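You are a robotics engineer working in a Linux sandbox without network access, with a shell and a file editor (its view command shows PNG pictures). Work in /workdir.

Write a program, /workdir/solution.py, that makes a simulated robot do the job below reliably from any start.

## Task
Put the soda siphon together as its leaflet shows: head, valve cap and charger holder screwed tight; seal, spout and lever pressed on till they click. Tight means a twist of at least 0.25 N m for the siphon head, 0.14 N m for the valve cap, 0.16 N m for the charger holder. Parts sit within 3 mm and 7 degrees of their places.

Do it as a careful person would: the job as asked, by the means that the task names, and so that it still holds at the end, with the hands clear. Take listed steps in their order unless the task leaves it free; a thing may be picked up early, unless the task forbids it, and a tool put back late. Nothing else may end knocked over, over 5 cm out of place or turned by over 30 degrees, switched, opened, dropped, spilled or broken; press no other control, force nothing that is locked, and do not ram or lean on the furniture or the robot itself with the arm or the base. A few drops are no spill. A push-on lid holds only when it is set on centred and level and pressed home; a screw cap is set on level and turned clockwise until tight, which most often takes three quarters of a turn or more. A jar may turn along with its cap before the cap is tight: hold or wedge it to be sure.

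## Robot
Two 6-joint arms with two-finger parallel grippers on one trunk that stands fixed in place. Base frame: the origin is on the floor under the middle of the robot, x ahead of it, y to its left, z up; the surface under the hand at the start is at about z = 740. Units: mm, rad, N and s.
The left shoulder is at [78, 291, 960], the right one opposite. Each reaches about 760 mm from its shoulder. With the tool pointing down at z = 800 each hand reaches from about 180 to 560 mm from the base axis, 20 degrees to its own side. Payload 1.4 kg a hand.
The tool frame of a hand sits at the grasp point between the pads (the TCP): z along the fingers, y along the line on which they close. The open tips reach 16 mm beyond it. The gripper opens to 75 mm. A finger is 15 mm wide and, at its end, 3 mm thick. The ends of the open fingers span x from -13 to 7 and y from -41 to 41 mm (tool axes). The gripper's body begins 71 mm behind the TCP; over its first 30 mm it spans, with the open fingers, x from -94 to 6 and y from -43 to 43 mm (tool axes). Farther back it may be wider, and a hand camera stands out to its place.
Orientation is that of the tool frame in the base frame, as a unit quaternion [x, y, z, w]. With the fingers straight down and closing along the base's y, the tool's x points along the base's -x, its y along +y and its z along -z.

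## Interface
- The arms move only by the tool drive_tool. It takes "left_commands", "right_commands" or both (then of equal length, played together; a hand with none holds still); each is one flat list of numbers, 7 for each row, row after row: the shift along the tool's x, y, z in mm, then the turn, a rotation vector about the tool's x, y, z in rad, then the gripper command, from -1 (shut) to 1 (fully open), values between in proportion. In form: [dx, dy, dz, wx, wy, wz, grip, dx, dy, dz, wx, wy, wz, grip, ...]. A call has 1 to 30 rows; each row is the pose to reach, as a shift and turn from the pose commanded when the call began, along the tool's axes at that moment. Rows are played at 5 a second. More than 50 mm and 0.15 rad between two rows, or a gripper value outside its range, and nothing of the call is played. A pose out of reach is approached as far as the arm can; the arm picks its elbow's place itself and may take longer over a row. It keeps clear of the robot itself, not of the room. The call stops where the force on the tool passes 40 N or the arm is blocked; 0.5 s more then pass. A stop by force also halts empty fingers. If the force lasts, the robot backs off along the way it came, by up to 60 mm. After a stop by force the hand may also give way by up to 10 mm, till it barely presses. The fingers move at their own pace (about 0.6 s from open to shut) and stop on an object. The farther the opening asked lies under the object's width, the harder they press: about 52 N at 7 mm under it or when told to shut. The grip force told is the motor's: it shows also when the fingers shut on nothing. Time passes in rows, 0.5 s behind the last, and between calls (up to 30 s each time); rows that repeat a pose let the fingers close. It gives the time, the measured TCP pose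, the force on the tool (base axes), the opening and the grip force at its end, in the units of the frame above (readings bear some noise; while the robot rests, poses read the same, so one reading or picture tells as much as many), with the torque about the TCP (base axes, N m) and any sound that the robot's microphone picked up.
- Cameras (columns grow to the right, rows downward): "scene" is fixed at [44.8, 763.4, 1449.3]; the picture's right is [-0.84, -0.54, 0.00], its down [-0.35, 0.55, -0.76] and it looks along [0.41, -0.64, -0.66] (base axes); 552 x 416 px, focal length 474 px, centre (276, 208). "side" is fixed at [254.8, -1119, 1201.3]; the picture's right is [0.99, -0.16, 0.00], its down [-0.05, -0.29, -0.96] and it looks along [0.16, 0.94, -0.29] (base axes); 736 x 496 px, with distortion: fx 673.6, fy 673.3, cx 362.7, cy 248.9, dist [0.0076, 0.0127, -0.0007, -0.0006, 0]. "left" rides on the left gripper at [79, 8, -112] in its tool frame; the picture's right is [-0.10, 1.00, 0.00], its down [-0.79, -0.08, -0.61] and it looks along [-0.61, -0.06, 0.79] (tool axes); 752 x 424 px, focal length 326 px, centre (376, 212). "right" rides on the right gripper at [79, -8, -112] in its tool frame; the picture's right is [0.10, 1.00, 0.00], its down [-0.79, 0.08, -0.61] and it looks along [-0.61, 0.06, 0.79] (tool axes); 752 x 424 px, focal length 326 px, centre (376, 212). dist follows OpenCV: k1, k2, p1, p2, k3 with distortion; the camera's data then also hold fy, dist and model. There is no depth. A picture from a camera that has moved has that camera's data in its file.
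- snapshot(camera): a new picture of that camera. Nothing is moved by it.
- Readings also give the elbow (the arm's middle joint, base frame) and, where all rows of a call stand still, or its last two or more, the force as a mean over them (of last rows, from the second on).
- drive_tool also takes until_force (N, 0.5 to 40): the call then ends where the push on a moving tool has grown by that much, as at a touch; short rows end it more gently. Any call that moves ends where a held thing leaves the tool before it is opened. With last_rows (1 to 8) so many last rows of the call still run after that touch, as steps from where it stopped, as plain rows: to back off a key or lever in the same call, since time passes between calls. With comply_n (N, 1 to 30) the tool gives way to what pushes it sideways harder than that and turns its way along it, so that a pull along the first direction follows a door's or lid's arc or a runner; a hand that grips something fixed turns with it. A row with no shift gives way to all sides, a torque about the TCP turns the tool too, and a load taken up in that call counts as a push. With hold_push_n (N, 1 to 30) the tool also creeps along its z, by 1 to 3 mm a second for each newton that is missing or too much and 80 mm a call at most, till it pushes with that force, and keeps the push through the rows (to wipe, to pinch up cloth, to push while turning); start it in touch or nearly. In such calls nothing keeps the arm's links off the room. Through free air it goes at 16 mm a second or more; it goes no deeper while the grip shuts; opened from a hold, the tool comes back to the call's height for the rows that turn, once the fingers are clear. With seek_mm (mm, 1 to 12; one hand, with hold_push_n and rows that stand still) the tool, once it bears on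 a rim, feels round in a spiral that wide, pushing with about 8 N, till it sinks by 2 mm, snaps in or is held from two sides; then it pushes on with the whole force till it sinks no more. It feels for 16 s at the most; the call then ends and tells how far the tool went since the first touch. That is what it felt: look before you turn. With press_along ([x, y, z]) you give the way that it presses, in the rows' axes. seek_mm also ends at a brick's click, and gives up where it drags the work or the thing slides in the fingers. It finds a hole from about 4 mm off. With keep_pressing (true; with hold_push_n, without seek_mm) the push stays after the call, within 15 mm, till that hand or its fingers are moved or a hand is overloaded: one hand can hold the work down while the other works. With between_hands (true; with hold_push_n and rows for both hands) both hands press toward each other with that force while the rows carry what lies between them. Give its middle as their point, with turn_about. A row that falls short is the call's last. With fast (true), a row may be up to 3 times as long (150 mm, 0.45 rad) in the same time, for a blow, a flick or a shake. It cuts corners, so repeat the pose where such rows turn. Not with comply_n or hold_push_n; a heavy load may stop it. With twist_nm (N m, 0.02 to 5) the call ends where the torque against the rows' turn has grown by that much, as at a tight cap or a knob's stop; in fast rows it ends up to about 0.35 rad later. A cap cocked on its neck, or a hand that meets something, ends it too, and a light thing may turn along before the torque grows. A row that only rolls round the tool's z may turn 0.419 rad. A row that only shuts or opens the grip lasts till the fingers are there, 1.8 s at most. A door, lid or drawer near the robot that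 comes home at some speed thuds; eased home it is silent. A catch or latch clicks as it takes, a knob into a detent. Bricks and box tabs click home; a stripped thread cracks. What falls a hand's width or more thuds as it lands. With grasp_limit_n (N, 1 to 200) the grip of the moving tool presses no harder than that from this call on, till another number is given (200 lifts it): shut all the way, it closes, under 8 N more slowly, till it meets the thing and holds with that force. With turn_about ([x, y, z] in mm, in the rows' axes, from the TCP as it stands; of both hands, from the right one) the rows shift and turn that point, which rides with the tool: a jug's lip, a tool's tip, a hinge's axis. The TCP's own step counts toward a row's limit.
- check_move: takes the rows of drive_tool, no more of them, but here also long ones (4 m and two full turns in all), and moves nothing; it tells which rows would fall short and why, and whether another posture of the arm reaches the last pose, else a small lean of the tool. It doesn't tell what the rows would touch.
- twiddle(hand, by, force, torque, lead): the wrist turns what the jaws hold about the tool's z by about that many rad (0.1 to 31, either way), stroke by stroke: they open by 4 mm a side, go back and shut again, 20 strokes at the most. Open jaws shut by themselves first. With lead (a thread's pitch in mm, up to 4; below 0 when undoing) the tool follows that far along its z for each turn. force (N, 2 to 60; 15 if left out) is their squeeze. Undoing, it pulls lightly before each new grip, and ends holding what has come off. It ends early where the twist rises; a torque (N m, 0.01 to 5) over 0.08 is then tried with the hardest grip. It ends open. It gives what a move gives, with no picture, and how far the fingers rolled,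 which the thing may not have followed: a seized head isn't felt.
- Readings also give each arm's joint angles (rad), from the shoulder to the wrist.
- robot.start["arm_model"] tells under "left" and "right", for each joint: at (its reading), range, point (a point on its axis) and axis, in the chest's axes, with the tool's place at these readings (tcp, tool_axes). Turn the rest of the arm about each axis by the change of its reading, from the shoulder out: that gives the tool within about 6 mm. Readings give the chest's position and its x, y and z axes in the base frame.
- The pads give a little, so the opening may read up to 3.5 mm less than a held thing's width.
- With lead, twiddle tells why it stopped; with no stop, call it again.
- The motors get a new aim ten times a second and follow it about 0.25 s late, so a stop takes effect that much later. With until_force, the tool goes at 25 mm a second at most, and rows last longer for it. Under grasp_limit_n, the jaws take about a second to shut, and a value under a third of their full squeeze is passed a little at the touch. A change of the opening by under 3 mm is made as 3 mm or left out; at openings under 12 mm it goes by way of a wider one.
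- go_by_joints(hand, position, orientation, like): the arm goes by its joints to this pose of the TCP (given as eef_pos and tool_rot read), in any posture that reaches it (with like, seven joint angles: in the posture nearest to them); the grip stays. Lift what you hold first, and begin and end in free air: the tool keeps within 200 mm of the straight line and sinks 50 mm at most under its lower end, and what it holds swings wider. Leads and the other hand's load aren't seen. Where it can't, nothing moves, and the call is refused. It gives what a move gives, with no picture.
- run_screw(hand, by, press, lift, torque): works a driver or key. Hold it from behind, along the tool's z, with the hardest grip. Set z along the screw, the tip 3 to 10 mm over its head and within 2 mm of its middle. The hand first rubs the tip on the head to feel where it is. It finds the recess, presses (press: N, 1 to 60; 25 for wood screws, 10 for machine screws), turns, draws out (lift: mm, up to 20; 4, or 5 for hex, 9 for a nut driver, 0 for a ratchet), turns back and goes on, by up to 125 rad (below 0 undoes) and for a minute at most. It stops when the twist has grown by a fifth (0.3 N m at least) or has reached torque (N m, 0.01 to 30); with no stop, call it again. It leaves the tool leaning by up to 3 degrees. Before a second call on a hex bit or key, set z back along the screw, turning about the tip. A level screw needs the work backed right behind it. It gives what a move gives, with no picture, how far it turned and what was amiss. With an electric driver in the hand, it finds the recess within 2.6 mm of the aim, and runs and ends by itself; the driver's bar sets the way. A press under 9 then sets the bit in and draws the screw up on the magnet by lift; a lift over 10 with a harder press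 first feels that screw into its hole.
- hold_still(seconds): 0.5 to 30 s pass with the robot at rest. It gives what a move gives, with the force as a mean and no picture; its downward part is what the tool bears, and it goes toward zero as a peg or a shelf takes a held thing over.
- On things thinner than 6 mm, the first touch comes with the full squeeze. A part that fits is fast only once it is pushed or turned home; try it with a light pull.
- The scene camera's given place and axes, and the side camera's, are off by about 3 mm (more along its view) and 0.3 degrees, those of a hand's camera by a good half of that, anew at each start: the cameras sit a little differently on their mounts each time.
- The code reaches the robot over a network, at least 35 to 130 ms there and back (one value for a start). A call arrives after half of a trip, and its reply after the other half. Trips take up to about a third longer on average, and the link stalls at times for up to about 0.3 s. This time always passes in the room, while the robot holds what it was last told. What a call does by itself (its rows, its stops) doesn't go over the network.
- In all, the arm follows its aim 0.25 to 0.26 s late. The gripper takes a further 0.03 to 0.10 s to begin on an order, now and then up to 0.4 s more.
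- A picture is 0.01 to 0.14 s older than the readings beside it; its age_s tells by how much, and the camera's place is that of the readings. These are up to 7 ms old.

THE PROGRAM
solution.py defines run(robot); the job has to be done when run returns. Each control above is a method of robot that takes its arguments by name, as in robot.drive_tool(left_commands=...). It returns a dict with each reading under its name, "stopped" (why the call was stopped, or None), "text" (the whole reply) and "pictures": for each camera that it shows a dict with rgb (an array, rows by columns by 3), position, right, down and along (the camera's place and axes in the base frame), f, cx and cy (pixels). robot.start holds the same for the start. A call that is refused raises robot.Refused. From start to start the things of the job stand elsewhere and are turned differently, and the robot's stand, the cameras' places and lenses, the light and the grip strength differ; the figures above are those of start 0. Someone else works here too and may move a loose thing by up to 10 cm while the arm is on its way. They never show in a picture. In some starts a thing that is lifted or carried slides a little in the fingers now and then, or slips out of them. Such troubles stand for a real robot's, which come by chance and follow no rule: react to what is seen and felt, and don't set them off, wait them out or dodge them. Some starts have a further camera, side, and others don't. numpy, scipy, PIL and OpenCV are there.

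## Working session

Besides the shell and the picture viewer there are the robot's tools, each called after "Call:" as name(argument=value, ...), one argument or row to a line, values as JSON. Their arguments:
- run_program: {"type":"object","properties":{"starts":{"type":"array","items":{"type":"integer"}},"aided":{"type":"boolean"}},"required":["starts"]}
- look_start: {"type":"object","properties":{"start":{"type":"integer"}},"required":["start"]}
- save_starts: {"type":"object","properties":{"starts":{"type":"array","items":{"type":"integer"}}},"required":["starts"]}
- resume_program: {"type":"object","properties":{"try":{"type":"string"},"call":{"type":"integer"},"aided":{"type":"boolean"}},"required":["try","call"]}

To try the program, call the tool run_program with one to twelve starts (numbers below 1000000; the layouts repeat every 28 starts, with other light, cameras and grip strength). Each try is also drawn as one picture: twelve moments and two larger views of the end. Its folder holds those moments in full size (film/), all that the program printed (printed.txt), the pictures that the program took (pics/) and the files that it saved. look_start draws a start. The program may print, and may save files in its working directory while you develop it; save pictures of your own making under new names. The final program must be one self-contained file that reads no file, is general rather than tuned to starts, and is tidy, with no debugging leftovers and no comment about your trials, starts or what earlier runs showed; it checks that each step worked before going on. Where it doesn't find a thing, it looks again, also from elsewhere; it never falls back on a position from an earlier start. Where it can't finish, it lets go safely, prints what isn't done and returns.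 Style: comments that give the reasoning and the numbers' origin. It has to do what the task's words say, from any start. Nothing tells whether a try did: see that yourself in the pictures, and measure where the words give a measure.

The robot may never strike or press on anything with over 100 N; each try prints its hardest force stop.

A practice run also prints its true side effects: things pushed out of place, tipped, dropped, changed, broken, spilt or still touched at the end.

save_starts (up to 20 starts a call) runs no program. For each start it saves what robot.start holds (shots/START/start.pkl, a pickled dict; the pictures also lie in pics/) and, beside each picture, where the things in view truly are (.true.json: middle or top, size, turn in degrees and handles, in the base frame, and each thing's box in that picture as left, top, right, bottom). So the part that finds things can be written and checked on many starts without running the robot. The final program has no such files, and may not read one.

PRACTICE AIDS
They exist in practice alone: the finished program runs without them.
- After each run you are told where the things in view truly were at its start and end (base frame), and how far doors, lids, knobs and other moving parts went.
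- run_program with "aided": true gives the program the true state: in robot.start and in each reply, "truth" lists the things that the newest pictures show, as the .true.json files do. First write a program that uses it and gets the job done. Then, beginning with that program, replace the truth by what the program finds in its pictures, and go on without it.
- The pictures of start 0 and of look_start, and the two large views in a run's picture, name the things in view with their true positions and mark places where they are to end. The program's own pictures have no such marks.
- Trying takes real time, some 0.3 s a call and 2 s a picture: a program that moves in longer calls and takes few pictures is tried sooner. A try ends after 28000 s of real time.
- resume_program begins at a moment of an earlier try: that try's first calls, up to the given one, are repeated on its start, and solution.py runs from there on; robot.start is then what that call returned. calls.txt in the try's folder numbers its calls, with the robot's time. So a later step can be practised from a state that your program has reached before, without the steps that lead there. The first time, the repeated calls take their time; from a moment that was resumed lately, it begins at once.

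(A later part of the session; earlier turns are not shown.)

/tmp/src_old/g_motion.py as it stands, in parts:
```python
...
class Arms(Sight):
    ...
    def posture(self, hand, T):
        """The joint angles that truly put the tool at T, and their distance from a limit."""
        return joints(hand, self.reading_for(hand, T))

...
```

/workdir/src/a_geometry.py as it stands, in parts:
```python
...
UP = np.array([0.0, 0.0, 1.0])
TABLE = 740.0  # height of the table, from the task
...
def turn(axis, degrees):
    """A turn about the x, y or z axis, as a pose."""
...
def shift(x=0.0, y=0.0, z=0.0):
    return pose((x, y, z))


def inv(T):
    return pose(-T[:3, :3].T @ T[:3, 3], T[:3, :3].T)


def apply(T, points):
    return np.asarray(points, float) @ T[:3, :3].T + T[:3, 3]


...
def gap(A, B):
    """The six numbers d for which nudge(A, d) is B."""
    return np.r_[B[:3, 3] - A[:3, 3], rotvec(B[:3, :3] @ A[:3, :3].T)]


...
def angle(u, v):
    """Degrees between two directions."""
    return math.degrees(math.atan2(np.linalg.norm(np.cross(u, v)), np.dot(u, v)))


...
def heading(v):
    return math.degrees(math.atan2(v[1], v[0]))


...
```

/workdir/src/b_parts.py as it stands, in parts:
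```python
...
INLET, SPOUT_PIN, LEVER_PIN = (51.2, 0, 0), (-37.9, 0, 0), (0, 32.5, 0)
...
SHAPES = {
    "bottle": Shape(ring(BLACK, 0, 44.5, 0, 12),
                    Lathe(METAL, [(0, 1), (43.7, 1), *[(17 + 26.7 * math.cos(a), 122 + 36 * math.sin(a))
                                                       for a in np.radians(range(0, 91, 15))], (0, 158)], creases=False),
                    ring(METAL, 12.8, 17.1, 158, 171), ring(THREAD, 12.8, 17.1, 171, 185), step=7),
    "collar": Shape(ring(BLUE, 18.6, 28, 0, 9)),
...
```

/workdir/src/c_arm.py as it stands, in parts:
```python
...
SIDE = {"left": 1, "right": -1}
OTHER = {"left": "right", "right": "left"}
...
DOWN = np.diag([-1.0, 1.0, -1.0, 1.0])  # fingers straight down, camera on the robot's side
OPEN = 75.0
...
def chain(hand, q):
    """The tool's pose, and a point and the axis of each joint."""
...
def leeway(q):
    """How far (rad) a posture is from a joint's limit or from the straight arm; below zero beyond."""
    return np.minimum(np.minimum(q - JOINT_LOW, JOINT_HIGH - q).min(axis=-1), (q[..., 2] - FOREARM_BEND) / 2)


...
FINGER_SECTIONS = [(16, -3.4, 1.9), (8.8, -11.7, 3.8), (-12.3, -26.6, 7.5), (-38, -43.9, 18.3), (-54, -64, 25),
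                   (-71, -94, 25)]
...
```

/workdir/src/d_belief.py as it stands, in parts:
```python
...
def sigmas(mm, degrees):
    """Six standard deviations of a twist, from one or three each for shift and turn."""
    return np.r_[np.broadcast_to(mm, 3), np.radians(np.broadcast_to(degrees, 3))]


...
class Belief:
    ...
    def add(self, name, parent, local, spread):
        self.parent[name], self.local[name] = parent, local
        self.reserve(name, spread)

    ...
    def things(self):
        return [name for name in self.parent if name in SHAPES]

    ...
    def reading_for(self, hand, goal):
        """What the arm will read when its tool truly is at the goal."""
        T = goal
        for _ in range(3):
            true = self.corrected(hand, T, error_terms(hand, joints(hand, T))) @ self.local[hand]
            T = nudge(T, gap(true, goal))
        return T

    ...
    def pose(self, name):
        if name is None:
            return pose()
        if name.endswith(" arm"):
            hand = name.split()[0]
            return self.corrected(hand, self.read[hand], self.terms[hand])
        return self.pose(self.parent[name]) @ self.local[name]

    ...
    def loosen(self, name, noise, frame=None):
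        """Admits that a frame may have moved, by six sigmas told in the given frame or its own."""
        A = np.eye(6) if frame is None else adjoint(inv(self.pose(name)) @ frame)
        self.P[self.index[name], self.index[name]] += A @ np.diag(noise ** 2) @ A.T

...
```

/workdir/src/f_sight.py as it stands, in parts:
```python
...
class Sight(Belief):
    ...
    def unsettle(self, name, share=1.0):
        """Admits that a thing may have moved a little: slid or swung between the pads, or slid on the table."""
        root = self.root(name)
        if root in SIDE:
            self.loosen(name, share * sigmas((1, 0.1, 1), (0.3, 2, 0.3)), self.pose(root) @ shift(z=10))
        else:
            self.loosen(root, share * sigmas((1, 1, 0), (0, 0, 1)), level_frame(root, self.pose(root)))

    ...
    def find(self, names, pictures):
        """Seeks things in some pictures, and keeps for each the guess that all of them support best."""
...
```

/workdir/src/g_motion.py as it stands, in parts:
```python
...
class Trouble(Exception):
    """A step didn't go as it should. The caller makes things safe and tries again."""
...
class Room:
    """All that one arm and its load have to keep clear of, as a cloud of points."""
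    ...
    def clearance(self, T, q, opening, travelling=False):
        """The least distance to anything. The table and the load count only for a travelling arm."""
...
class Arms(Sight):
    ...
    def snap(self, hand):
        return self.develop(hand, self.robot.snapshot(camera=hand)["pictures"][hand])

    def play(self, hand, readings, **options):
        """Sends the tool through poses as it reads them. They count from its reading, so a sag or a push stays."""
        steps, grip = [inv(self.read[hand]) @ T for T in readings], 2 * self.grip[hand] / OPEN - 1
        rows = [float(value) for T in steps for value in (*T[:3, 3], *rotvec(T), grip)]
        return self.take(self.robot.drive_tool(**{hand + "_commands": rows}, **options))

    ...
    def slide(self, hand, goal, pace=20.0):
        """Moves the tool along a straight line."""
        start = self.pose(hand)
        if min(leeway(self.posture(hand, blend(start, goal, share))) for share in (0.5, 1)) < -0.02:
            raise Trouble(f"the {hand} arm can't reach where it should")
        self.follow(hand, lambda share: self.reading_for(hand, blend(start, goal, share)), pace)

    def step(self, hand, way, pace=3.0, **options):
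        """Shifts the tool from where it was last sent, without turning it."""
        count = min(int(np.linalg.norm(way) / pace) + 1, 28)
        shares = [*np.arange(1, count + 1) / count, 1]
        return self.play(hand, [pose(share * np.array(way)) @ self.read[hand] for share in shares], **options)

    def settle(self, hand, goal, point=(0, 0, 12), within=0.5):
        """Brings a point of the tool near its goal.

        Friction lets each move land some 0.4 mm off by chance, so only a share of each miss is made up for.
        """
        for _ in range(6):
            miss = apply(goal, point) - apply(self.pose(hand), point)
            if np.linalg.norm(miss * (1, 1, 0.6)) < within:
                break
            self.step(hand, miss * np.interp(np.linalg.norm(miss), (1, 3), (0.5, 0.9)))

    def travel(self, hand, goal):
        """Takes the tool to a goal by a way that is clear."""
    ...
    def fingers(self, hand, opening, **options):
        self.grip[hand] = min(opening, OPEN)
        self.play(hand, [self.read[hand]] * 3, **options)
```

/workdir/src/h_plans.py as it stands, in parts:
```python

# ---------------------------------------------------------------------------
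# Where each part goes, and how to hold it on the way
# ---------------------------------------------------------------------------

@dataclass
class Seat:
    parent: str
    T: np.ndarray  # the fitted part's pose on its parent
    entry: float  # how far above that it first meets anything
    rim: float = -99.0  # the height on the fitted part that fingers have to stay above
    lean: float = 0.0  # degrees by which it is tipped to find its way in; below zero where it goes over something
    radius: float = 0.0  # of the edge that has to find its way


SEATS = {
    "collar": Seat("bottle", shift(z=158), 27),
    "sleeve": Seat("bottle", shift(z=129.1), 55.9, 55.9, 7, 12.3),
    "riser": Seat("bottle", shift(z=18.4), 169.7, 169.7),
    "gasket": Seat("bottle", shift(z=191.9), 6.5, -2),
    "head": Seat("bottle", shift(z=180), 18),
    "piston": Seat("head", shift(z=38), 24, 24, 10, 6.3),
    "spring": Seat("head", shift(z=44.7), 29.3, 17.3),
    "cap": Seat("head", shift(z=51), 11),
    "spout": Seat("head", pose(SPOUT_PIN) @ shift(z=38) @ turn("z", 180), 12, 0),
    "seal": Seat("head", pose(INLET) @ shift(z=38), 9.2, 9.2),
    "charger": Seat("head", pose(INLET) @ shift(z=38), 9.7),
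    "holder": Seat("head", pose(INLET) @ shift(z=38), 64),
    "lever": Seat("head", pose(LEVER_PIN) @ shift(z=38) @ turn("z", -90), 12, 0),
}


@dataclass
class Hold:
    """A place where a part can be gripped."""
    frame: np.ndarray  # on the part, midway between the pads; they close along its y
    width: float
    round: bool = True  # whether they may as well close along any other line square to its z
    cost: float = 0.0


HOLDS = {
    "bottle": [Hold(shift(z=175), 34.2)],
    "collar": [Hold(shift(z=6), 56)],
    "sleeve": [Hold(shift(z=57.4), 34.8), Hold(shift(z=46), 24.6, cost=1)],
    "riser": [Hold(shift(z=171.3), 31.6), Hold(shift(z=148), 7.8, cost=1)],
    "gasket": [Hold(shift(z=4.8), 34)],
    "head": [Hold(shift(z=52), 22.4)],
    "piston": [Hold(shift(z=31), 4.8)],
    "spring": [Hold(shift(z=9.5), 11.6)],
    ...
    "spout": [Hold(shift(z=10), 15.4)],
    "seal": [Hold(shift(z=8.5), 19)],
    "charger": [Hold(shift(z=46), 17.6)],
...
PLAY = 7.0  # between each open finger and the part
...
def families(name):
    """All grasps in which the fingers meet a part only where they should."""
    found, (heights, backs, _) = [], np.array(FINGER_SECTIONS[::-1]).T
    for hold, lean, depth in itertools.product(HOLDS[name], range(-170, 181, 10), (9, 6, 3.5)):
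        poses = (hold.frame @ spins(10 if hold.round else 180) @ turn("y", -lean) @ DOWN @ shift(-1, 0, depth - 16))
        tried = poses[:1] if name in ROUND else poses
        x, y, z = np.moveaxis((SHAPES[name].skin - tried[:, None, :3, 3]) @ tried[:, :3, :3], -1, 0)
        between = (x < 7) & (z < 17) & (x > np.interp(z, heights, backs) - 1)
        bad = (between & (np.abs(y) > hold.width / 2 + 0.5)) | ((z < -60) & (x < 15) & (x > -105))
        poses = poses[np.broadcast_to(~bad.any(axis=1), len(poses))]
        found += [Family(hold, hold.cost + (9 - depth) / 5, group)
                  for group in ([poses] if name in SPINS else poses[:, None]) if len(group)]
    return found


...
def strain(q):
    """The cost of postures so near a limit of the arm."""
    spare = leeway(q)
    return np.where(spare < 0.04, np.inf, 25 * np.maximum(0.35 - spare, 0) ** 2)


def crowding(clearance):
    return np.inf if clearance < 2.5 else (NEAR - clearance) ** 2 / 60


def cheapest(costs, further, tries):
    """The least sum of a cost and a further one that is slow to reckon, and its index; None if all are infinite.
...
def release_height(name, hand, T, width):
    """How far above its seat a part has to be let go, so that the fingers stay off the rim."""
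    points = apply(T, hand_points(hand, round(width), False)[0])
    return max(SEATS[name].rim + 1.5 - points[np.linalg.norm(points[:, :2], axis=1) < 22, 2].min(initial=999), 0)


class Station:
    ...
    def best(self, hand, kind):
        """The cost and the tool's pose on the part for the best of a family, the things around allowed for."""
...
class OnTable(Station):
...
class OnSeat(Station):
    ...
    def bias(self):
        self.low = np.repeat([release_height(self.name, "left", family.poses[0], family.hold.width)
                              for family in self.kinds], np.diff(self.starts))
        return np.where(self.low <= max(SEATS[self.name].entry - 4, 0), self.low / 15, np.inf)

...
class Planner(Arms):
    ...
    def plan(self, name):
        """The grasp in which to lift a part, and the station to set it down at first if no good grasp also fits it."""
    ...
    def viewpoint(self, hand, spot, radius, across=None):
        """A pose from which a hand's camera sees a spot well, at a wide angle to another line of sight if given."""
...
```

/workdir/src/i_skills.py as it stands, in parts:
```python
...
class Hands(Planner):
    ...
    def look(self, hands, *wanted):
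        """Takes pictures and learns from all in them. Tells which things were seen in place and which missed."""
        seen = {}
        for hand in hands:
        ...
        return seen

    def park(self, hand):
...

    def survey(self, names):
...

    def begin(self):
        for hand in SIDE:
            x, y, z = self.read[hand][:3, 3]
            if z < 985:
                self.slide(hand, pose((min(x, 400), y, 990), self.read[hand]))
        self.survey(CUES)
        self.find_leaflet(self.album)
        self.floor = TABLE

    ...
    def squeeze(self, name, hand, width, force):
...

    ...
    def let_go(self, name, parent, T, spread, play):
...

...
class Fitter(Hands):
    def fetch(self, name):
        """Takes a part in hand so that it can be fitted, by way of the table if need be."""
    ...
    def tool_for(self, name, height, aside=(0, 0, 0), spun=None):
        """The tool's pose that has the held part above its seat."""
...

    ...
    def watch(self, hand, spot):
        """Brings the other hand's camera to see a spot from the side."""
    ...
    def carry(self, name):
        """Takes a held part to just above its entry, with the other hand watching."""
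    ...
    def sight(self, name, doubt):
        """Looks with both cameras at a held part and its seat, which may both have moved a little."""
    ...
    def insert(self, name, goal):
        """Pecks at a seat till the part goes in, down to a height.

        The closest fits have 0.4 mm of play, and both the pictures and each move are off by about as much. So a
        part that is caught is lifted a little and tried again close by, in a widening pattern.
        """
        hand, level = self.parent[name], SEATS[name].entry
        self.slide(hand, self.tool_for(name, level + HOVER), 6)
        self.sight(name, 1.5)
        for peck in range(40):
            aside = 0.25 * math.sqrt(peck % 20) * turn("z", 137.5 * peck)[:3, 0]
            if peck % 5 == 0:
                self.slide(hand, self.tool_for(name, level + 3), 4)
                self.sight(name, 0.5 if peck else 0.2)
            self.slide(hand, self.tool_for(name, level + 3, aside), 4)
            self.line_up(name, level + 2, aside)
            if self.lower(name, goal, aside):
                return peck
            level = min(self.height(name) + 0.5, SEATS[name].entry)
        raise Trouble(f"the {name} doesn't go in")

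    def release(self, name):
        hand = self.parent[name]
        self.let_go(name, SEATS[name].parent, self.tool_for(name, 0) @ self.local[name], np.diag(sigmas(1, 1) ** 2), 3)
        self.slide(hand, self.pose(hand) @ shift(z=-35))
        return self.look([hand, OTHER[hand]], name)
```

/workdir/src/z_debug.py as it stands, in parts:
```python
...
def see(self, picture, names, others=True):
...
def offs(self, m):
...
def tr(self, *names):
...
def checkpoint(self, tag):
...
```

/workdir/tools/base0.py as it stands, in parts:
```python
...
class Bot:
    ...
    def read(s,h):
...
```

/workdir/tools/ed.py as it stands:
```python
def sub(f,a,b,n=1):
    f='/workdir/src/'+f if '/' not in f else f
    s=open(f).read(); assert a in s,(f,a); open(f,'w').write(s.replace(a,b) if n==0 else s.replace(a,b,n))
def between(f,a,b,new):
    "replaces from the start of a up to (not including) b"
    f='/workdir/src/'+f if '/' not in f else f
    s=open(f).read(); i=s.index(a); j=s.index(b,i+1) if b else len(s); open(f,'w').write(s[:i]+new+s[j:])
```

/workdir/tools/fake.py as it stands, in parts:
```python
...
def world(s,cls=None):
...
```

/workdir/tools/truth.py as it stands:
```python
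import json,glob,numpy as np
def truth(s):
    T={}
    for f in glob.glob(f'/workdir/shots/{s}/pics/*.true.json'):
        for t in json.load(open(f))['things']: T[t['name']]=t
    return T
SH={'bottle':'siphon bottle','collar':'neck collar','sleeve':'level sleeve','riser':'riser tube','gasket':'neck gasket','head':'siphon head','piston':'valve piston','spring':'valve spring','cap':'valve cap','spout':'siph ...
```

```bash
cd /workdir
python - <<'EOF'
exec(open('/workdir/tools/ed.py').read())
between('h_plans.py','@dataclass\nclass Seat:','@dataclass\nclass Hold:','''@dataclass
class Seat:
    parent: str
    T: np.ndarray  # the fitted part's pose on its parent
    entry: float  # how far above that it first meets anything
    rim: float = -99.0  # the height on the fitted part that fingers have to stay above
    loose: float = 0.0  # how far above its place it stands till it is screwed or pressed home


SEATS = {
    "collar": Seat("bottle", shift(z=158), 27),
    "sleeve": Seat("bottle", shift(z=129.1), 55.9, 55.9),
    "riser": Seat("bottle", shift(z=17), 171, 171),
    "gasket": Seat("bottle", shift(z=191.9), 6.5, -2),
    "head": Seat("bottle", shift(z=171), 27, loose=9),
    "piston": Seat("head", shift(z=38), 24, 24),
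    "spring": Seat("head", shift(z=44.7), 29.3, 17.3),
    "cap": Seat("head", shift(z=49.5), 12.5, loose=6),
    "spout": Seat("head", pose(SPOUT_PIN) @ shift(z=38) @ turn("z", 180), 12, 0, 4),
    "seal": Seat("head", pose(INLET) @ shift(z=38), 9.2, 9.2, 4),
    "charger": Seat("head", pose(INLET) @ shift(z=38), 9.7),
    "holder": Seat("head", pose(INLET) @ shift(z=38), 64, loose=6),
    "lever": Seat("head", pose(LEVER_PIN) @ shift(z=38) @ turn("z", -90), 12, 0, 4),
}


''')
sub('h_plans.py','return np.where(self.low <= max(SEATS[self.name].entry - 4, 0), self.low / 15, np.inf)','return np.where(self.low <= max(SEATS[self.name].entry - 4, 0), self.low / 15, np.inf)')
sub('h_plans.py','return max(SEATS[name].rim + 1.5 - points[np.linalg.norm(points[:, :2], axis=1) < 22, 2].min(initial=999), 0)','''lowest = points[np.linalg.norm(points[:, :2], axis=1) < 22, 2].min(initial=999)
    return max(SEATS[name].rim + 1.5 - lowest, SEATS[name].loose)''')
sub('g_motion.py','''    def settle(self''','''    def spin(self, hand, middle, degrees, **options):
        """Turns the tool clockwise about an upright axis; tells how far it went."""
        start = self.pose(hand)
        self.play(hand, [self.reading_for(hand, pose(middle) @ turn("z", -a) @ pose(-middle) @ start)
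                         for a in np.linspace(0, degrees, int(abs(degrees) / 6) + 2)[1:]], **options)
        return -math.degrees(gap(start, self.pose(hand))[5])

    def settle(self''')
between('i_skills.py','    def release(',None,'''    def release(self, name):
        hand = self.parent[name]
        T = self.tool_for(name, SEATS[name].loose) @ self.local[name]
        self.let_go(name, SEATS[name].parent, T, np.diag(sigmas((0.7, 0.7, 2), (1.5, 1.5, 3)) ** 2), 3)
        self.slide(hand, self.pose(hand) @ shift(z=-35))
        return self.look([hand, OTHER[hand]], name)
''')
open('/workdir/src/j_fasten.py','w').write('''

# ---------------------------------------------------------------------------
# Screwing and pressing
# ---------------------------------------------------------------------------

# Where each screwed part is gripped, and the twist (N m) that the task asks for.
THREADS = {"head": (Hold(shift(z=53), 22.4), 0.25), "cap": (Hold(shift(z=11), 32), 0.14),
           "holder": (Hold(shift(z=62), 29.6), 0.16)}
# Where the fingertips bear on each part that clicks, and how far they are opened for it.
CLICKS = {"spout": ((6, 0, 36), 0), "seal": ((0, 0, 9.7), 12), "lever": ((0, 0, 44), 0)}


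def from_above(middle, degrees, lean, depth):
    """Tool poses that lean about the pads' line, with the fingertips so deep beyond a point."""
    return pose(middle) @ np.array([turn("z", a) for a in degrees]) @ turn("y", -lean) @ DOWN @ shift(-1, 0, depth - 16)


class Fastener(Fitter):
    def stroke(self, name, hands):
        """The hand, its lean, its bearing at the start and its sweep for the longest good stroke round a part."""
        hold, options = THREADS[name][0], []
        middle = apply(self.pose(name), hold.frame[:3, 3])
        for hand, lean in itertools.product(hands, (10, 15, 20, 25, 35)):
            room, poses = Room(self, hand, OTHER[hand], name), from_above(middle, range(0, 360, 10), lean, 8)
            postures = self.posture(hand, np.array([poses, shift(z=-20) @ poses, poses @ shift(z=-20)]))
            free = [spare > 0.08 and room.clearance(T, q, hold.width + 2 * PLAY) > 3
                    for T, q, spare in zip(poses, postures[0], leeway(postures).min(axis=0))]
            for first in range(36):
                count = sum(1 for _ in itertools.takewhile(bool, [free[first - k] for k in range(16)]))
                # Only a hand that stands nearly upright can press without pushing sideways.
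                options.append((10 * count - 4 * lean if count > 3 else -np.inf, hand, lean, 10 * first, 10 * count - 10))
        if np.isinf(max(options)[0]):
            raise Trouble(f"no hand can turn the {name}")
        return max(options)[1:]

    def screw(self, name):
        hold, torque = THREADS[name]
        hand, lean, first, sweep = self.stroke(name, SIDE)

        def middle():
            return apply(self.pose(name), hold.frame[:3, 3])

        def grasp():
            return from_above(middle(), [first], lean, 8)[0]

        self.park(OTHER[hand])
        self.grip[hand] = hold.width + 2 * PLAY
        self.travel(hand, grasp() @ shift(z=-20))
        for _ in range(int(1500 / sweep) + 2):
            for doubt in (2, 0.5):
                self.unsettle(name, doubt)
                if not self.look([hand], name, "head").get("head"):
                    raise Trouble("the siphon isn't where it was")
                self.slide(hand, grasp(), 6)
            self.settle(hand, grasp())
            self.squeeze(name, hand, hold.width, 200)
            self.step(hand, -10 * UP, 2)
            turned = self.spin(hand, middle(), sweep, twist_nm=0.15)
            snug = self.last["stopped"]
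            if snug:
                turned += self.tighten(hand, middle(), torque)
            else:
                self.step(hand, 10 * UP, 3)
            self.fingers(hand, hold.width + 2 * PLAY)
            self.local[name] = self.local[name] @ shift(z=-turned / 120) @ turn("z", -turned)
            self.loosen(name, sigmas((0, 0, 0.3), (0, 0, 5)))
            self.unsettle(name, 2)
            self.look([hand], name, "head")
            if snug:
                self.slide(hand, self.pose(hand) @ shift(z=-20))
                return self.look([hand], name, "head")
            self.spin(hand, middle(), -turned)
        raise Trouble(f"the {name} doesn't get tight")

    def tighten(self, hand, middle, torque):
        self.step(hand, -15 * UP, 2)
        turned = 0
        for _ in range(10):
            turned += self.spin(hand, middle, 1.5)
            if self.last[hand + "_ft_torque"][2] > 1.3 * torque + 0.1:
                break
        self.spin(hand, middle, -1.5)
        self.step(hand, 15 * UP, 3)
        return turned
''')
EOF
cat > tools/e2.py <<'EOF'
@brief
def run(robot):
    self=start(robot,Fastener); h='left'; m=self.pose('bottle')[:3,3]
    self.step(h,(0,0,-22),2); a=37
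    for i in range(12):
        a+=self.spin(h,m,1.5); self.snap('left'); t=tr(self,'head','bottle'); print(t['head'][3],t['bottle'][3],self.last['left_ft_force'][2],self.last['left_ft_torque'][2],end=' | ')
    self.step(h,(0,0,22),3); self.fingers(h,36)
    self.local['head']=self.local['head']@turn('z',-a); self.loosen('head',sigmas((0,0,1),(0,0,8))); self.unsettle('bottle',3); self.look([h],'head')
    self.slide(h,self.pose(h)@shift(z=-25)); self.look([h],'head'); print(offs(self,'head'))
    for name in ('piston','spring','cap'):
        checkpoint(self,name)
        h=self.fetch(name); self.carry(name); checkpoint(self,name+'_gate')
        low=release_height(name,h,inv(self.local[name]),self.held[h].width)
        n=self.insert(name,low+1); s=self.sight(name,1); o=offs(self,name); checkpoint(self,name+'_in')
        s=self.release(name); print(name,'pecks',n,'low',round(low,1),o.round(1),'end',s.get(name),offs(self,name).round(1),tr(self,name,'head'))
EOF
python tools/build.py tools/e2.py 026_start2805/cp_snug
```

```text
resume at call 529
```

Call:
resume_program(
  try="026_start2805",
  call=529,
  aided=true,
)

```text
start 2805: the program ran to its end; ended at 919 s after 30 calls; force stops 0; side effects: none; picture: runs/027_start2805/film.png
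truly, at the start (base frame, mm): siphon bottle middle [497.0, 18.0, 832.0], turned -52.0 degrees; neck collar middle [287.0, -110.0, 744.0], turned -72.0 degrees; level sleeve middle [522.0, 326.0, 769.0], turned 156.0 degrees; riser tube middle [277.0, 89.0, 750.0], turned 174.0 degrees; neck gasket middle [445.0, 253.0, 743.0], turned 34.0 degrees; valve piston middle [598.0, -449.0, 758.0], turned -7.0 degrees; valve spring middle [519.0, -445.0, 746.0], turned -22.0 degrees; gas charger middle [331.0, 226.0, 772.0], turned 172.0 degrees; siphon head middle [621.0, -276.0, 771.0], turned 83.0 degrees; valve cap middle [361.0, -357.0, 747.0], turned -2.0 degrees; inlet seal middle [352.0, -35.0, 745.0], turned -65.0 degrees; charger holder middle [438.0, -355.0, 756.0], turned 125.0 degrees; siphon spout middle [371.0, -265.0, 747.0], turned -71.0 degrees; siphon lever middle [288.0, -244.0, 749.0], turned 108.0 degrees; draining block middle [522.0, 221.0, 759.0], turned -96.0 degrees; walnut fudge bar middle [426.0, 560.0, 748.0], turned 4.0 degrees
truly, at the end (base frame, mm): siphon bottle middle [384.0, 64.0, 832.0], turned -92.0 degrees; neck collar middle [383.0, 64.0, 902.0], turned 40.0 degrees; valve piston middle [598.0, -449.0, 758.0], turned -7.0 degrees; valve spring middle [519.0, -445.0, 746.0], turned -22.0 degrees; gas charger middle [331.0, 226.0, 772.0], turned 172.0 degrees; siphon head middle [375.0, 54.0, 942.0], turned -176.0 degrees; valve cap middle [361.0, -357.0, 747.0], turned -2.0 degrees; inlet seal middle [352.0, -35.0, 745.0], turned -65.0 degrees; charger holder middle [438.0, -355.0, 756.0], turned 125.0 degrees; siphon spout middle [371.0, -265.0, 747.0], turned -71.0 degrees; siphon lever middle [288.0, -244.0, 749.0], turned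 108.0 degrees; draining block middle [522.0, 221.0, 759.0], turned -96.0 degrees; leaflet middle [715.0, 62.0, 873.0], turned -80.0 degrees
-161.0 -81.0 27.9 0.39 | -162.0 -81.0 28.4 0.47 | -162.0 -81.0 28.7 0.63 | -163.0 -82.0 29.1 0.64 | -163.0 -82.0 29.4 0.77 | -164.0 -82.0 26.4 0.82 | -165.0 -83.0 28.3 0.76 | -166.0 -84.0 27.1 0.68 | -168.0 -85.0 27.2 0.61 | -169.0 -85.0 25.4 0.69 | -170.0 -86.0 28.3 0.67 | -172.0 -88.0 26.1 0.6 | [ 3.37  2.24  4.84 -0.15 -0.51]
EXC Trouble('there is no way to take the piston') ['run:1912', 'run:1933', 'fetch:1671']
```

```bash
cd /workdir; export OPENBLAS_NUM_THREADS=1; cat tools/lib.py; cat >> tools/fake.py <<'EOF'
def load(cp,cls=None):
    import glob
    run,tag=cp.split('/'); n,d=pickle.load(open(glob.glob(f'/workdir/runs/{run}*/cp_{tag}.pkl')[0],'rb'))
    self=world(0,cls); self.__dict__.update(d); self.album=[]; self.held={h:g and Hold(**g) for h,g in self.held.items()}; return self
def why(w,name):
    rooms,kinds=w.rooms(),families(name)
    here,seat=OnTable(w,rooms,name,w.pose(name),kinds),OnSeat(w,rooms,name,w.seat(name),kinds)
    print(name,len(kinds),'families')
    for r,h in enumerate(SIDE):
        for k,f in enumerate(kinds):
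            if np.isfinite(here.rough[r,k]+seat.rough[r,k]): print(h,k,f.hold.frame[:3,3],'lean',round(angle(f.poses[0][:3,2],-UP)),'c',round(f.cost,1),'low',seat.low[seat.starts[k]].round(1),'rough',here.rough[r,k].round(1),seat.rough[r,k].round(1),'best',round(here.best(h,k)[0],1),round(seat.best(h,k)[0],1))
EOF
python - <<'EOF'
exec(open('/workdir/tools/fake.py').read())
w=load('027/piston'); print(w.things()); print(w.pose('piston').round(2)); why(w,'piston')
EOF
```

```text
# loads the program's modules (src/a_*.py ...) into the caller's globals
import glob as _g, sys, pickle, time
sys.path.insert(0,'/workdir/tools')
for _f in sorted(_g.glob('/workdir/src/[a-y]_*.py')): exec(compile(open(_f).read(),_f,'exec'))
from PIL import Image
from truth import SH
np.set_printoptions(precision=2,suppress=True,linewidth=200)
def tile(ims,out='/workdir/view/a.png',cols=6):
    ims=list(ims)
    while len(ims)%cols: ims.append(ims[0]*0)
    Image.fromarray(np.vstack([np.hstack(ims[i:i+cols]) for i in range(0,len(ims),cols)])).save(out)
['head', 'collar', 'gasket', 'block', 'riser', 'holder', 'bottle', 'seal', 'cap', 'lever', 'piston', 'sleeve', 'charger', 'spout', 'spring', 'leaflet']
[[   0.86    0.07    0.5   580.15]
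 [   0.51   -0.12   -0.85 -448.96]
 [  -0.      0.99   -0.14  746.78]
 [   0.      0.      0.      1.  ]]
piston 79 families
```

```bash
cd /workdir; export OPENBLAS_NUM_THREADS=1
python - <<'EOF'
exec(open('/workdir/tools/ed.py').read())
sub('h_plans.py','"piston": [Hold(shift(z=31), 4.8)],','"piston": [Hold(shift(z=31), 4.8), Hold(shift(z=17), 4.8, cost=1)],')
sub('i_skills.py','''    def begin(self):''','''    def inspect(self, name):
        """Finds a thing anew, in two close pictures of where it was thought to be."""
        spot, pictures, across = apply(self.pose(name), SHAPES[name].middle), [], None
        hand = "left" if spot[1] > 0 else "right"
        hand = OTHER[hand] if self.held[hand] else hand
        self.park(OTHER[hand])
        self.grip[hand] = OPEN
        for _ in range(2):
            if (view := self.viewpoint(hand, spot, SHAPES[name].radius, across)) is not None:
                self.travel(hand, view)
                pictures.append(self.snap(hand))
                self.see(pictures[-1], [])
                across = spot - self.pose(hand + " eye")[:3, 3]
        self.find([name], pictures)

    def seek(self, name):
        """Looks for a thing where it last was, then all over the table."""
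        if name in self.parent:
            self.inspect(name)
        if name not in self.parent:
            self.survey([name])
            if name in self.parent:
                self.inspect(name)
        if name not in self.parent:
            raise Trouble(f"the {name} is nowhere to be seen")

    def begin(self):''')
s=open('tools/e2.py').read()
s='''@brief
def run(robot):
    self=start(robot,Fastener)
    T=self.pose('head'); self.local['bottle']=pose((*T[:2,3],TABLE),self.local['bottle']); self.add('head','bottle',shift(z=171)@turn('z',heading(self.local['head'][:3,0])),np.diag(sigmas(.3,(.3,.3,2))**2)); self.unsettle('bottle',3)
    self.seek('piston'); print(self.pose('piston')[:3,2:].T)
'''+s[s.index("    for name in ("):]
open('tools/e2.py','w').write(s)
EOF
python tools/build.py tools/e2.py 027_start2805/cp_piston
```

```text
resume at call 559
```

Call:
resume_program(
  try="027_start2805",
  call=559,
  aided=true,
)

```text
start 2805: the program ran to its end; ended at 1124 s after 127 calls; force stops 0; side effects: none; picture: runs/028_start2805/film.png
truly, at the start (base frame, mm): siphon bottle middle [497.0, 18.0, 832.0], turned -52.0 degrees; neck collar middle [287.0, -110.0, 744.0], turned -72.0 degrees; level sleeve middle [522.0, 326.0, 769.0], turned 156.0 degrees; riser tube middle [277.0, 89.0, 750.0], turned 174.0 degrees; neck gasket middle [445.0, 253.0, 743.0], turned 34.0 degrees; valve piston middle [598.0, -449.0, 758.0], turned -7.0 degrees; valve spring middle [519.0, -445.0, 746.0], turned -22.0 degrees; gas charger middle [331.0, 226.0, 772.0], turned 172.0 degrees; siphon head middle [621.0, -276.0, 771.0], turned 83.0 degrees; valve cap middle [361.0, -357.0, 747.0], turned -2.0 degrees; inlet seal middle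 [352.0, -35.0, 745.0], turned -65.0 degrees; charger holder middle [438.0, -355.0, 756.0], turned 125.0 degrees; siphon spout middle [371.0, -265.0, 747.0], turned -71.0 degrees; siphon lever middle [288.0, -244.0, 749.0], turned 108.0 degrees; draining block middle [522.0, 221.0, 759.0], turned -96.0 degrees; walnut fudge bar middle [426.0, 560.0, 748.0], turned 4.0 degrees
truly, at the end (base frame, mm): siphon bottle middle [384.0, 64.0, 832.0], turned -92.0 degrees; neck collar middle [383.0, 64.0, 902.0], turned 40.0 degrees; valve piston middle [384.0, 64.0, 969.0], turned 113.0 degrees; valve spring middle [384.0, 64.0, 965.0], turned -85.0 degrees; gas charger middle [331.0, 226.0, 772.0], turned 172.0 degrees; siphon head middle [375.0, 54.0, 942.0], turned -176.0 degrees; valve cap middle [384.0, 64.0, 975.0], turned 81.0 degrees; inlet seal middle [352.0, -35.0, 745.0], turned -65.0 degrees; charger holder middle [438.0, -355.0, 756.0], turned 125.0 degrees; siphon spout middle [371.0, -265.0, 747.0], turned -71.0 degrees; siphon lever middle [288.0, -244.0, 749.0], turned 108.0 degrees; draining block middle [522.0, 221.0, 759.0], turned -96.0 degrees; leaflet middle [715.0, 62.0, 873.0], turned -80.0 degrees
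truly, parts that move: brown mailer right inner wall turns from 90 (shut) to 0 (open) degrees: 0 at the start, 0 to 0 on the way, 0 at the end; brown mailer right wall top turns from 90 (shut) to 0 (open) degrees: 0 at the start, 0 to 0 on the way, 0 at the end; brown mailer right front ear turns from 90 (shut) to 0 (open) degrees: -0 at the start, -0 to -0 on the way, -0 at the end
[[   0.     -0.      1.  ]
 [ 587.09 -450.56  740.  ]]
piston pecks 0 low 4.9 [ 0.5 -0.4  5.  -0.1 -0.4] end True [ 0.1 -0.8 -0.1  0.9  0.6] {'piston': ([384.0, 64.0, 969.0], [951.0, 987.0], 0, 113.0), 'head': ([375.0, 54.0, 942.0], [911.0, 973.0], 0, -176.0)}
spring pecks 0 low 19.1 [-0.3  0.1 20.7  0.5 -0.4] end None [ 0.  -0.   0.   0.2 -0. ] {'spring': ([384.0, 64.0, 965.0], [959.0, 972.0], 0, -85.0), 'head': ([375.0, 54.0, 942.0], [911.0, 973.0], 0, -176.0)}
cap pecks 0 low 6 [ 0.3 -0.1  7.7  0.3  0.1] end True [ 0.3  0.3  5.6  0.5 -0.2] {'cap': ([384.0, 64.0, 975.0], [968.0, 983.0], 0, 81.0), 'head': ([375.0, 54.0, 942.0], [911.0, 973.0], 0, -176.0)}
```

```bash
cd /workdir; export OPENBLAS_NUM_THREADS=1; python - <<'EOF'
exec(open('/workdir/tools/ed.py').read())
sub('h_plans.py','Seat("head", shift(z=38), 24, 24)','Seat("head", shift(z=40), 22, 22)')
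sub('h_plans.py','Seat("head", shift(z=44.7), 29.3, 17.3)','Seat("head", shift(z=47.5), 28.5, 14.5)')
sub('h_plans.py','Seat("head", shift(z=49.5), 12.5, loose=6)','Seat("head", shift(z=49.5), 14, loose=7)')
exec(open('/workdir/tools/fake.py').read())
w=load('028/cap_in'); w.add('cap','head',SEATS['cap'].T,np.zeros((6,6)))
print(w.pose('spout').round(2),w.pose('lever').round(2))
for n in ('spout','seal','lever'):
    K=families(n); rooms=w.rooms(); here,seat=OnTable(w,rooms,n,w.pose(n),K),OnSeat(w,rooms,n,w.seat(n),K)
    print(n,len(K),'table ok',np.isfinite(here.rough).sum(1),'seat ok',np.isfinite(seat.rough).sum(1),'both',np.isfinite(here.rough+seat.rough).sum(1),'low',np.percentile(seat.low,[0,10,50]).round(1))
    for r,h in enumerate(SIDE):
        print(h,sum(np.isfinite(here.best(h,k)[0]) for k in np.flatnonzero(np.isfinite(here.rough[r]))[::5]),sum(np.isfinite(seat.best(h,k)[0]) for k in np.flatnonzero(np.isfinite(seat.rough[r]))[::5]))
    t=time.time(); g,stop=w.plan(n); print(g and (g.hand,g.cost,g.T.round(2)),stop and stop.T.round(2),time.time()-t)
EOF
```

```text
[[  -0.29    0.03   -0.96  385.63]
 [   0.96    0.01   -0.29 -285.7 ]
 [   0.01   -1.     -0.03  747.99]
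 [   0.      0.      0.      1.  ]] [[  -0.28   -0.01   -0.96  308.85]
 [   0.96    0.03   -0.28 -275.42]
 [   0.03   -1.      0.    748.37]
 [   0.      0.      0.      1.  ]]
spout 1900 table ok [ 0 38] seat ok [212 167] both [0 0] low [ 4.   4.  26.8]
left 0 10
right 0 6
None None 0.9633300304412842
seal 108 table ok [37 37] seat ok [0 0] both [0 0] low [ 5.7  7.7 15.7]
left 4 0
right 3 0
None None 0.06308722496032715
lever 2927 table ok [ 24 175] seat ok [115 229] both [0 0] low [ 4.   4.  15.9]
left 2 20
right 9 41
None None 0.49136853218078613
```

```bash
cd /workdir; export OPENBLAS_NUM_THREADS=1; python - <<'EOF'
exec(open('/workdir/tools/ed.py').read())
sub('h_plans.py','(heights, backs, _) =','(heights, backs, thick) =') if False else None
sub('h_plans.py','found, (heights, backs, _) = [], np.array(FINGER_SECTIONS[::-1]).T','found, (heights, backs, thick) = [], np.array(FINGER_SECTIONS[::-1]).T')
sub('h_plans.py','''        bad = (between & (np.abs(y) > hold.width / 2 + 0.5)) | ((z < -60) & (x < 15) & (x > -105))''','''        out = np.abs(y) - hold.width / 2
        bad = (between & (out > 0.5) & (out < PLAY + np.interp(z, heights, thick) + 3)) | ((z < -60) & (x < 15) & (x > -105))''')
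sub('h_plans.py','return max(SEATS[name].rim + 1.5 - lowest, SEATS[name].loose)','return max(SEATS[name].rim + 1 - lowest, SEATS[name].loose)')
sub('h_plans.py','self.low <= max(SEATS[self.name].entry - 4, 0)','self.low <= SEATS[self.name].entry - 3')
exec(open('/workdir/tools/fake.py').read())
w=load('028/cap_in'); w.add('cap','head',SEATS['cap'].T,np.zeros((6,6)))
for n in ('spout','seal','charger','holder','lever'):
    K=families(n); print(n,len(K),end=': ')
    for yaw in range(0,360,30) if n in('spout','lever') else (0,180):
        w.local['head']=inv(w.pose('bottle'))@pose(w.pose('head')[:3,3])@turn('z',yaw)
        t=time.time(); g,stop=w.plan(n); print(yaw,g and f"{g.hand[0]}{g.cost:.1f}/{angle(g.T[:3,2],-UP):.0f}h{g.hold.frame[2,3]:.0f}{'>'*bool(stop)}({time.time()-t:.0f}s)",end=' ')
    print(); w.add(n,'head',SEATS[n].T,np.zeros((6,6)))
EOF
```

```text
spout 2601: 0 r1.5/90h10>(1s) 30 r1.5/90h10>(1s) 60 r1.5/90h10>(1s) 90 r1.5/90h10>(1s) 120 r1.5/90h10>(1s) 150 r1.5/90h10>(1s) 180 r1.5/90h10>(1s) 210 r1.5/90h10>(1s) 240 None 270 None 300 None 330 None 
seal 108: 0 None 180 l5.0/10h8(0s) 
charger 108: 0 l1.0/30h46(0s) 180 l0.9/20h46(0s) 
holder 86: 0 r1.6/80h48(0s) 180 r1.5/90h48(0s) 
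lever 2961: 0 r2.4/90h42(0s) 30 r2.7/90h42(0s) 60 r2.2/90h42(0s) 90 r2.2/90h42(0s) 120 r1.5/90h20>(1s) 150 None 180 None 210 None 240 l3.2/90h42(0s) 270 l3.9/90h42(0s) 300 l4.3/90h42(0s) 330 r3.2/90h42(0s) 
```

```bash
cd /workdir; export OPENBLAS_NUM_THREADS=1; python - <<'EOF'
exec(open('/workdir/tools/ed.py').read())
sub('h_plans.py','"gasket": [Hold(shift(z=4.8), 34)],','"gasket": [Hold(shift(z=5), 34), Hold(shift(z=7), 34, cost=0.5)],')
sub('h_plans.py','"collar": [Hold(shift(z=6), 56)],','"collar": [Hold(shift(z=6), 56), Hold(shift(z=9), 56, cost=0.5)],')
sub('h_plans.py','"seal": [Hold(shift(z=8.5), 19)],','"seal": [Hold(shift(z=9.7), 19)],')
open('/workdir/src/j_fasten.py','a').write('''
    def press(self, name):
        point, opening = CLICKS[name]
        tips = np.concatenate([from_above((0, 0, 0), range(0, 360, 15), lean, 0) @ shift(x=3) for lean in range(5, 36, 5)])

        def tool(height):
            return pose(apply(self.pose(name), point) + height * UP)

        options = []
        for hand in SIDE:
            room, poses = Room(self, hand, OTHER[hand], name), tool(0) @ tips
            postures = self.posture(hand, np.array([poses, shift(z=-25) @ poses, shift(z=20) @ poses]))
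            # The wrist is soft, so it has to stand right above the fingertips.
            overhang = np.array([np.linalg.norm((chain(hand, q)[1][3:5] - chain(hand, q)[0][:3, 3] - 16 * T[:3, 2])[:, :2])
                                 for q, T in zip(postures[0], poses)])
            cost, index = cheapest(strain(postures).max(axis=0) + overhang / 20,
                                   lambda k: crowding(room.clearance(shift(z=3) @ poses[k], postures[0, k], opening)), 20)
            options.append((cost, hand, index))
        cost, hand, index = min(options)
        if index is None:
            raise Trouble(f"no hand can press on the {name}")
        self.park(OTHER[hand])
        self.grip[hand] = opening
        self.travel(hand, tool(20) @ tips[index])
        self.watch(hand, tool(0)[:3, 3])
        for height, doubt in ((8, 1.5), (3, 0.3)):
            self.unsettle(name, doubt)
            self.look([hand, OTHER[hand]], name, "head")
            self.slide(hand, tool(height) @ tips[index], 4)
        self.settle(hand, tool(2) @ tips[index], (0, 0, 16))
        start, sunk, clicked = self.pose(hand), 0, False
        while not clicked and sunk < 40 and self.last[hand + "_ft_force"][2] < 34:
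            aside = apply(start, (0, 0, 16)) - apply(self.pose(hand), (0, 0, 16))
            clicked = "click" in self.step(hand, (*0.7 * aside[:2], -2), 1)["text"]
            sunk += 2
        self.step(hand, (sunk + 2) * UP, 3)
        self.slide(hand, shift(z=15) @ start, 6)
        self.loosen(name, sigmas((0.2, 0.2, 3), (1, 1, 2)))
        self.unsettle(name, 1.5)
        self.look([hand, OTHER[hand]], name, "head")
        return clicked
''')
EOF
cat > tools/e2.py <<'EOF'
@brief
def run(robot):
    self=start(robot,Fastener)
    self.release('cap'); self.screw('cap'); print('cap',offs(self,'cap').round(1),tr(self,'cap','head'))
    for name in ('spout','seal','charger','holder','lever'):
        checkpoint(self,name)
        h=self.fetch(name); self.carry(name); checkpoint(self,name+'_gate')
        low=release_height(name,h,inv(self.local[name]),self.held[h].width)
        n=self.insert(name,low+1); s=self.sight(name,1); o=offs(self,name); checkpoint(self,name+'_in')
        s=self.release(name); print(name,'pecks',n,'low',round(low,1),o.round(1),'end',s.get(name),offs(self,name).round(1),tr(self,name))
        if name in CLICKS: print('click',self.press(name),offs(self,name).round(1),tr(self,name))
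        if name in THREADS: self.screw(name); print('screwed',offs(self,name).round(1),tr(self,name))
EOF
sed -i 's/for peck in range(40)/for peck in range(20)/' src/i_skills.py
python tools/build.py tools/e2.py 028_start2805/cp_cap_in
```

```text
resume at call 682
```

Call:
resume_program(
  try="028_start2805",
  call=682,
  aided=true,
)

```text
start 2805: the program ran to its end; ended at 1490 s after 205 calls; force stops 0; side effects: sf spout is still touched; picture: runs/029_start2805/film.png
truly, at the start (base frame, mm): siphon bottle middle [497.0, 18.0, 832.0], turned -52.0 degrees; neck collar middle [287.0, -110.0, 744.0], turned -72.0 degrees; level sleeve middle [522.0, 326.0, 769.0], turned 156.0 degrees; riser tube middle [277.0, 89.0, 750.0], turned 174.0 degrees; neck gasket middle [445.0, 253.0, 743.0], turned 34.0 degrees; valve piston middle [598.0, -449.0, 758.0], turned -7.0 degrees; valve spring middle [519.0, -445.0, 746.0], turned -22.0 degrees; gas charger middle [331.0, 226.0, 772.0], turned 172.0 degrees; siphon head middle [621.0, -276.0, 771.0], turned 83.0 degrees; valve cap middle [361.0, -357.0, 747.0], turned -2.0 degrees; inlet seal middle [352.0, -35.0, 745.0], turned -65.0 degrees; charger holder middle [438.0, -355.0, 756.0], turned 125.0 degrees; siphon spout middle [371.0, -265.0, 747.0], turned -71.0 degrees; siphon lever middle [288.0, -244.0, 749.0], turned 108.0 degrees; draining block middle [522.0, 221.0, 759.0], turned -96.0 degrees; walnut fudge bar middle [426.0, 560.0, 748.0], turned 4.0 degrees
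truly, at the end (base frame, mm): siphon bottle middle [386.0, 65.0, 832.0], turned -96.0 degrees; neck collar middle [387.0, 65.0, 902.0], turned 36.0 degrees; valve piston middle [386.0, 65.0, 969.0], turned 100.0 degrees; valve spring middle [387.0, 65.0, 965.0], turned -90.0 degrees; gas charger middle [331.0, 226.0, 772.0], turned 172.0 degrees; siphon head middle [377.0, 56.0, 942.0], turned -180.0 degrees; valve cap middle [386.0, 65.0, 971.0], turned 77.0 degrees; inlet seal middle [352.0, -35.0, 745.0], turned -65.0 degrees; charger holder middle [438.0, -355.0, 756.0], turned 125.0 degrees; siphon spout middle [446.0, 68.0, 969.0], turned -175.0 degrees; siphon lever middle [288.0, -244.0, 749.0], turned 108.0 degrees; draining block middle [522.0, 221.0, 759.0], turned -96.0 degrees; leaflet middle [715.0, 62.0, 873.0], turned -80.0 degrees
truly, parts that move: brown mailer right inner wall turns from 90 (shut) to 0 (open) degrees: 0 at the start, 0 to 0 on the way, 0 at the end; brown mailer right wall top turns from 90 (shut) to 0 (open) degrees: 0 at the start, 0 to 0 on the way, 0 at the end; brown mailer right front ear turns from 90 (shut) to 0 (open) degrees: -0 at the start, -0 to -0 on the way, -0 at the end
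cap [ 0.2  0.1  0.6  1.1 -0.4] {'cap': ([386.0, 65.0, 971.0], [963.0, 978.0], 0, 77.0), 'head': ([376.0, 56.0, 942.0], [911.0, 973.0], 0, -180.0)}
EXC Trouble("the right arm can't reach where it should") ['run:1980', 'run:1999', 'release:1781', 'slide:1175']
```

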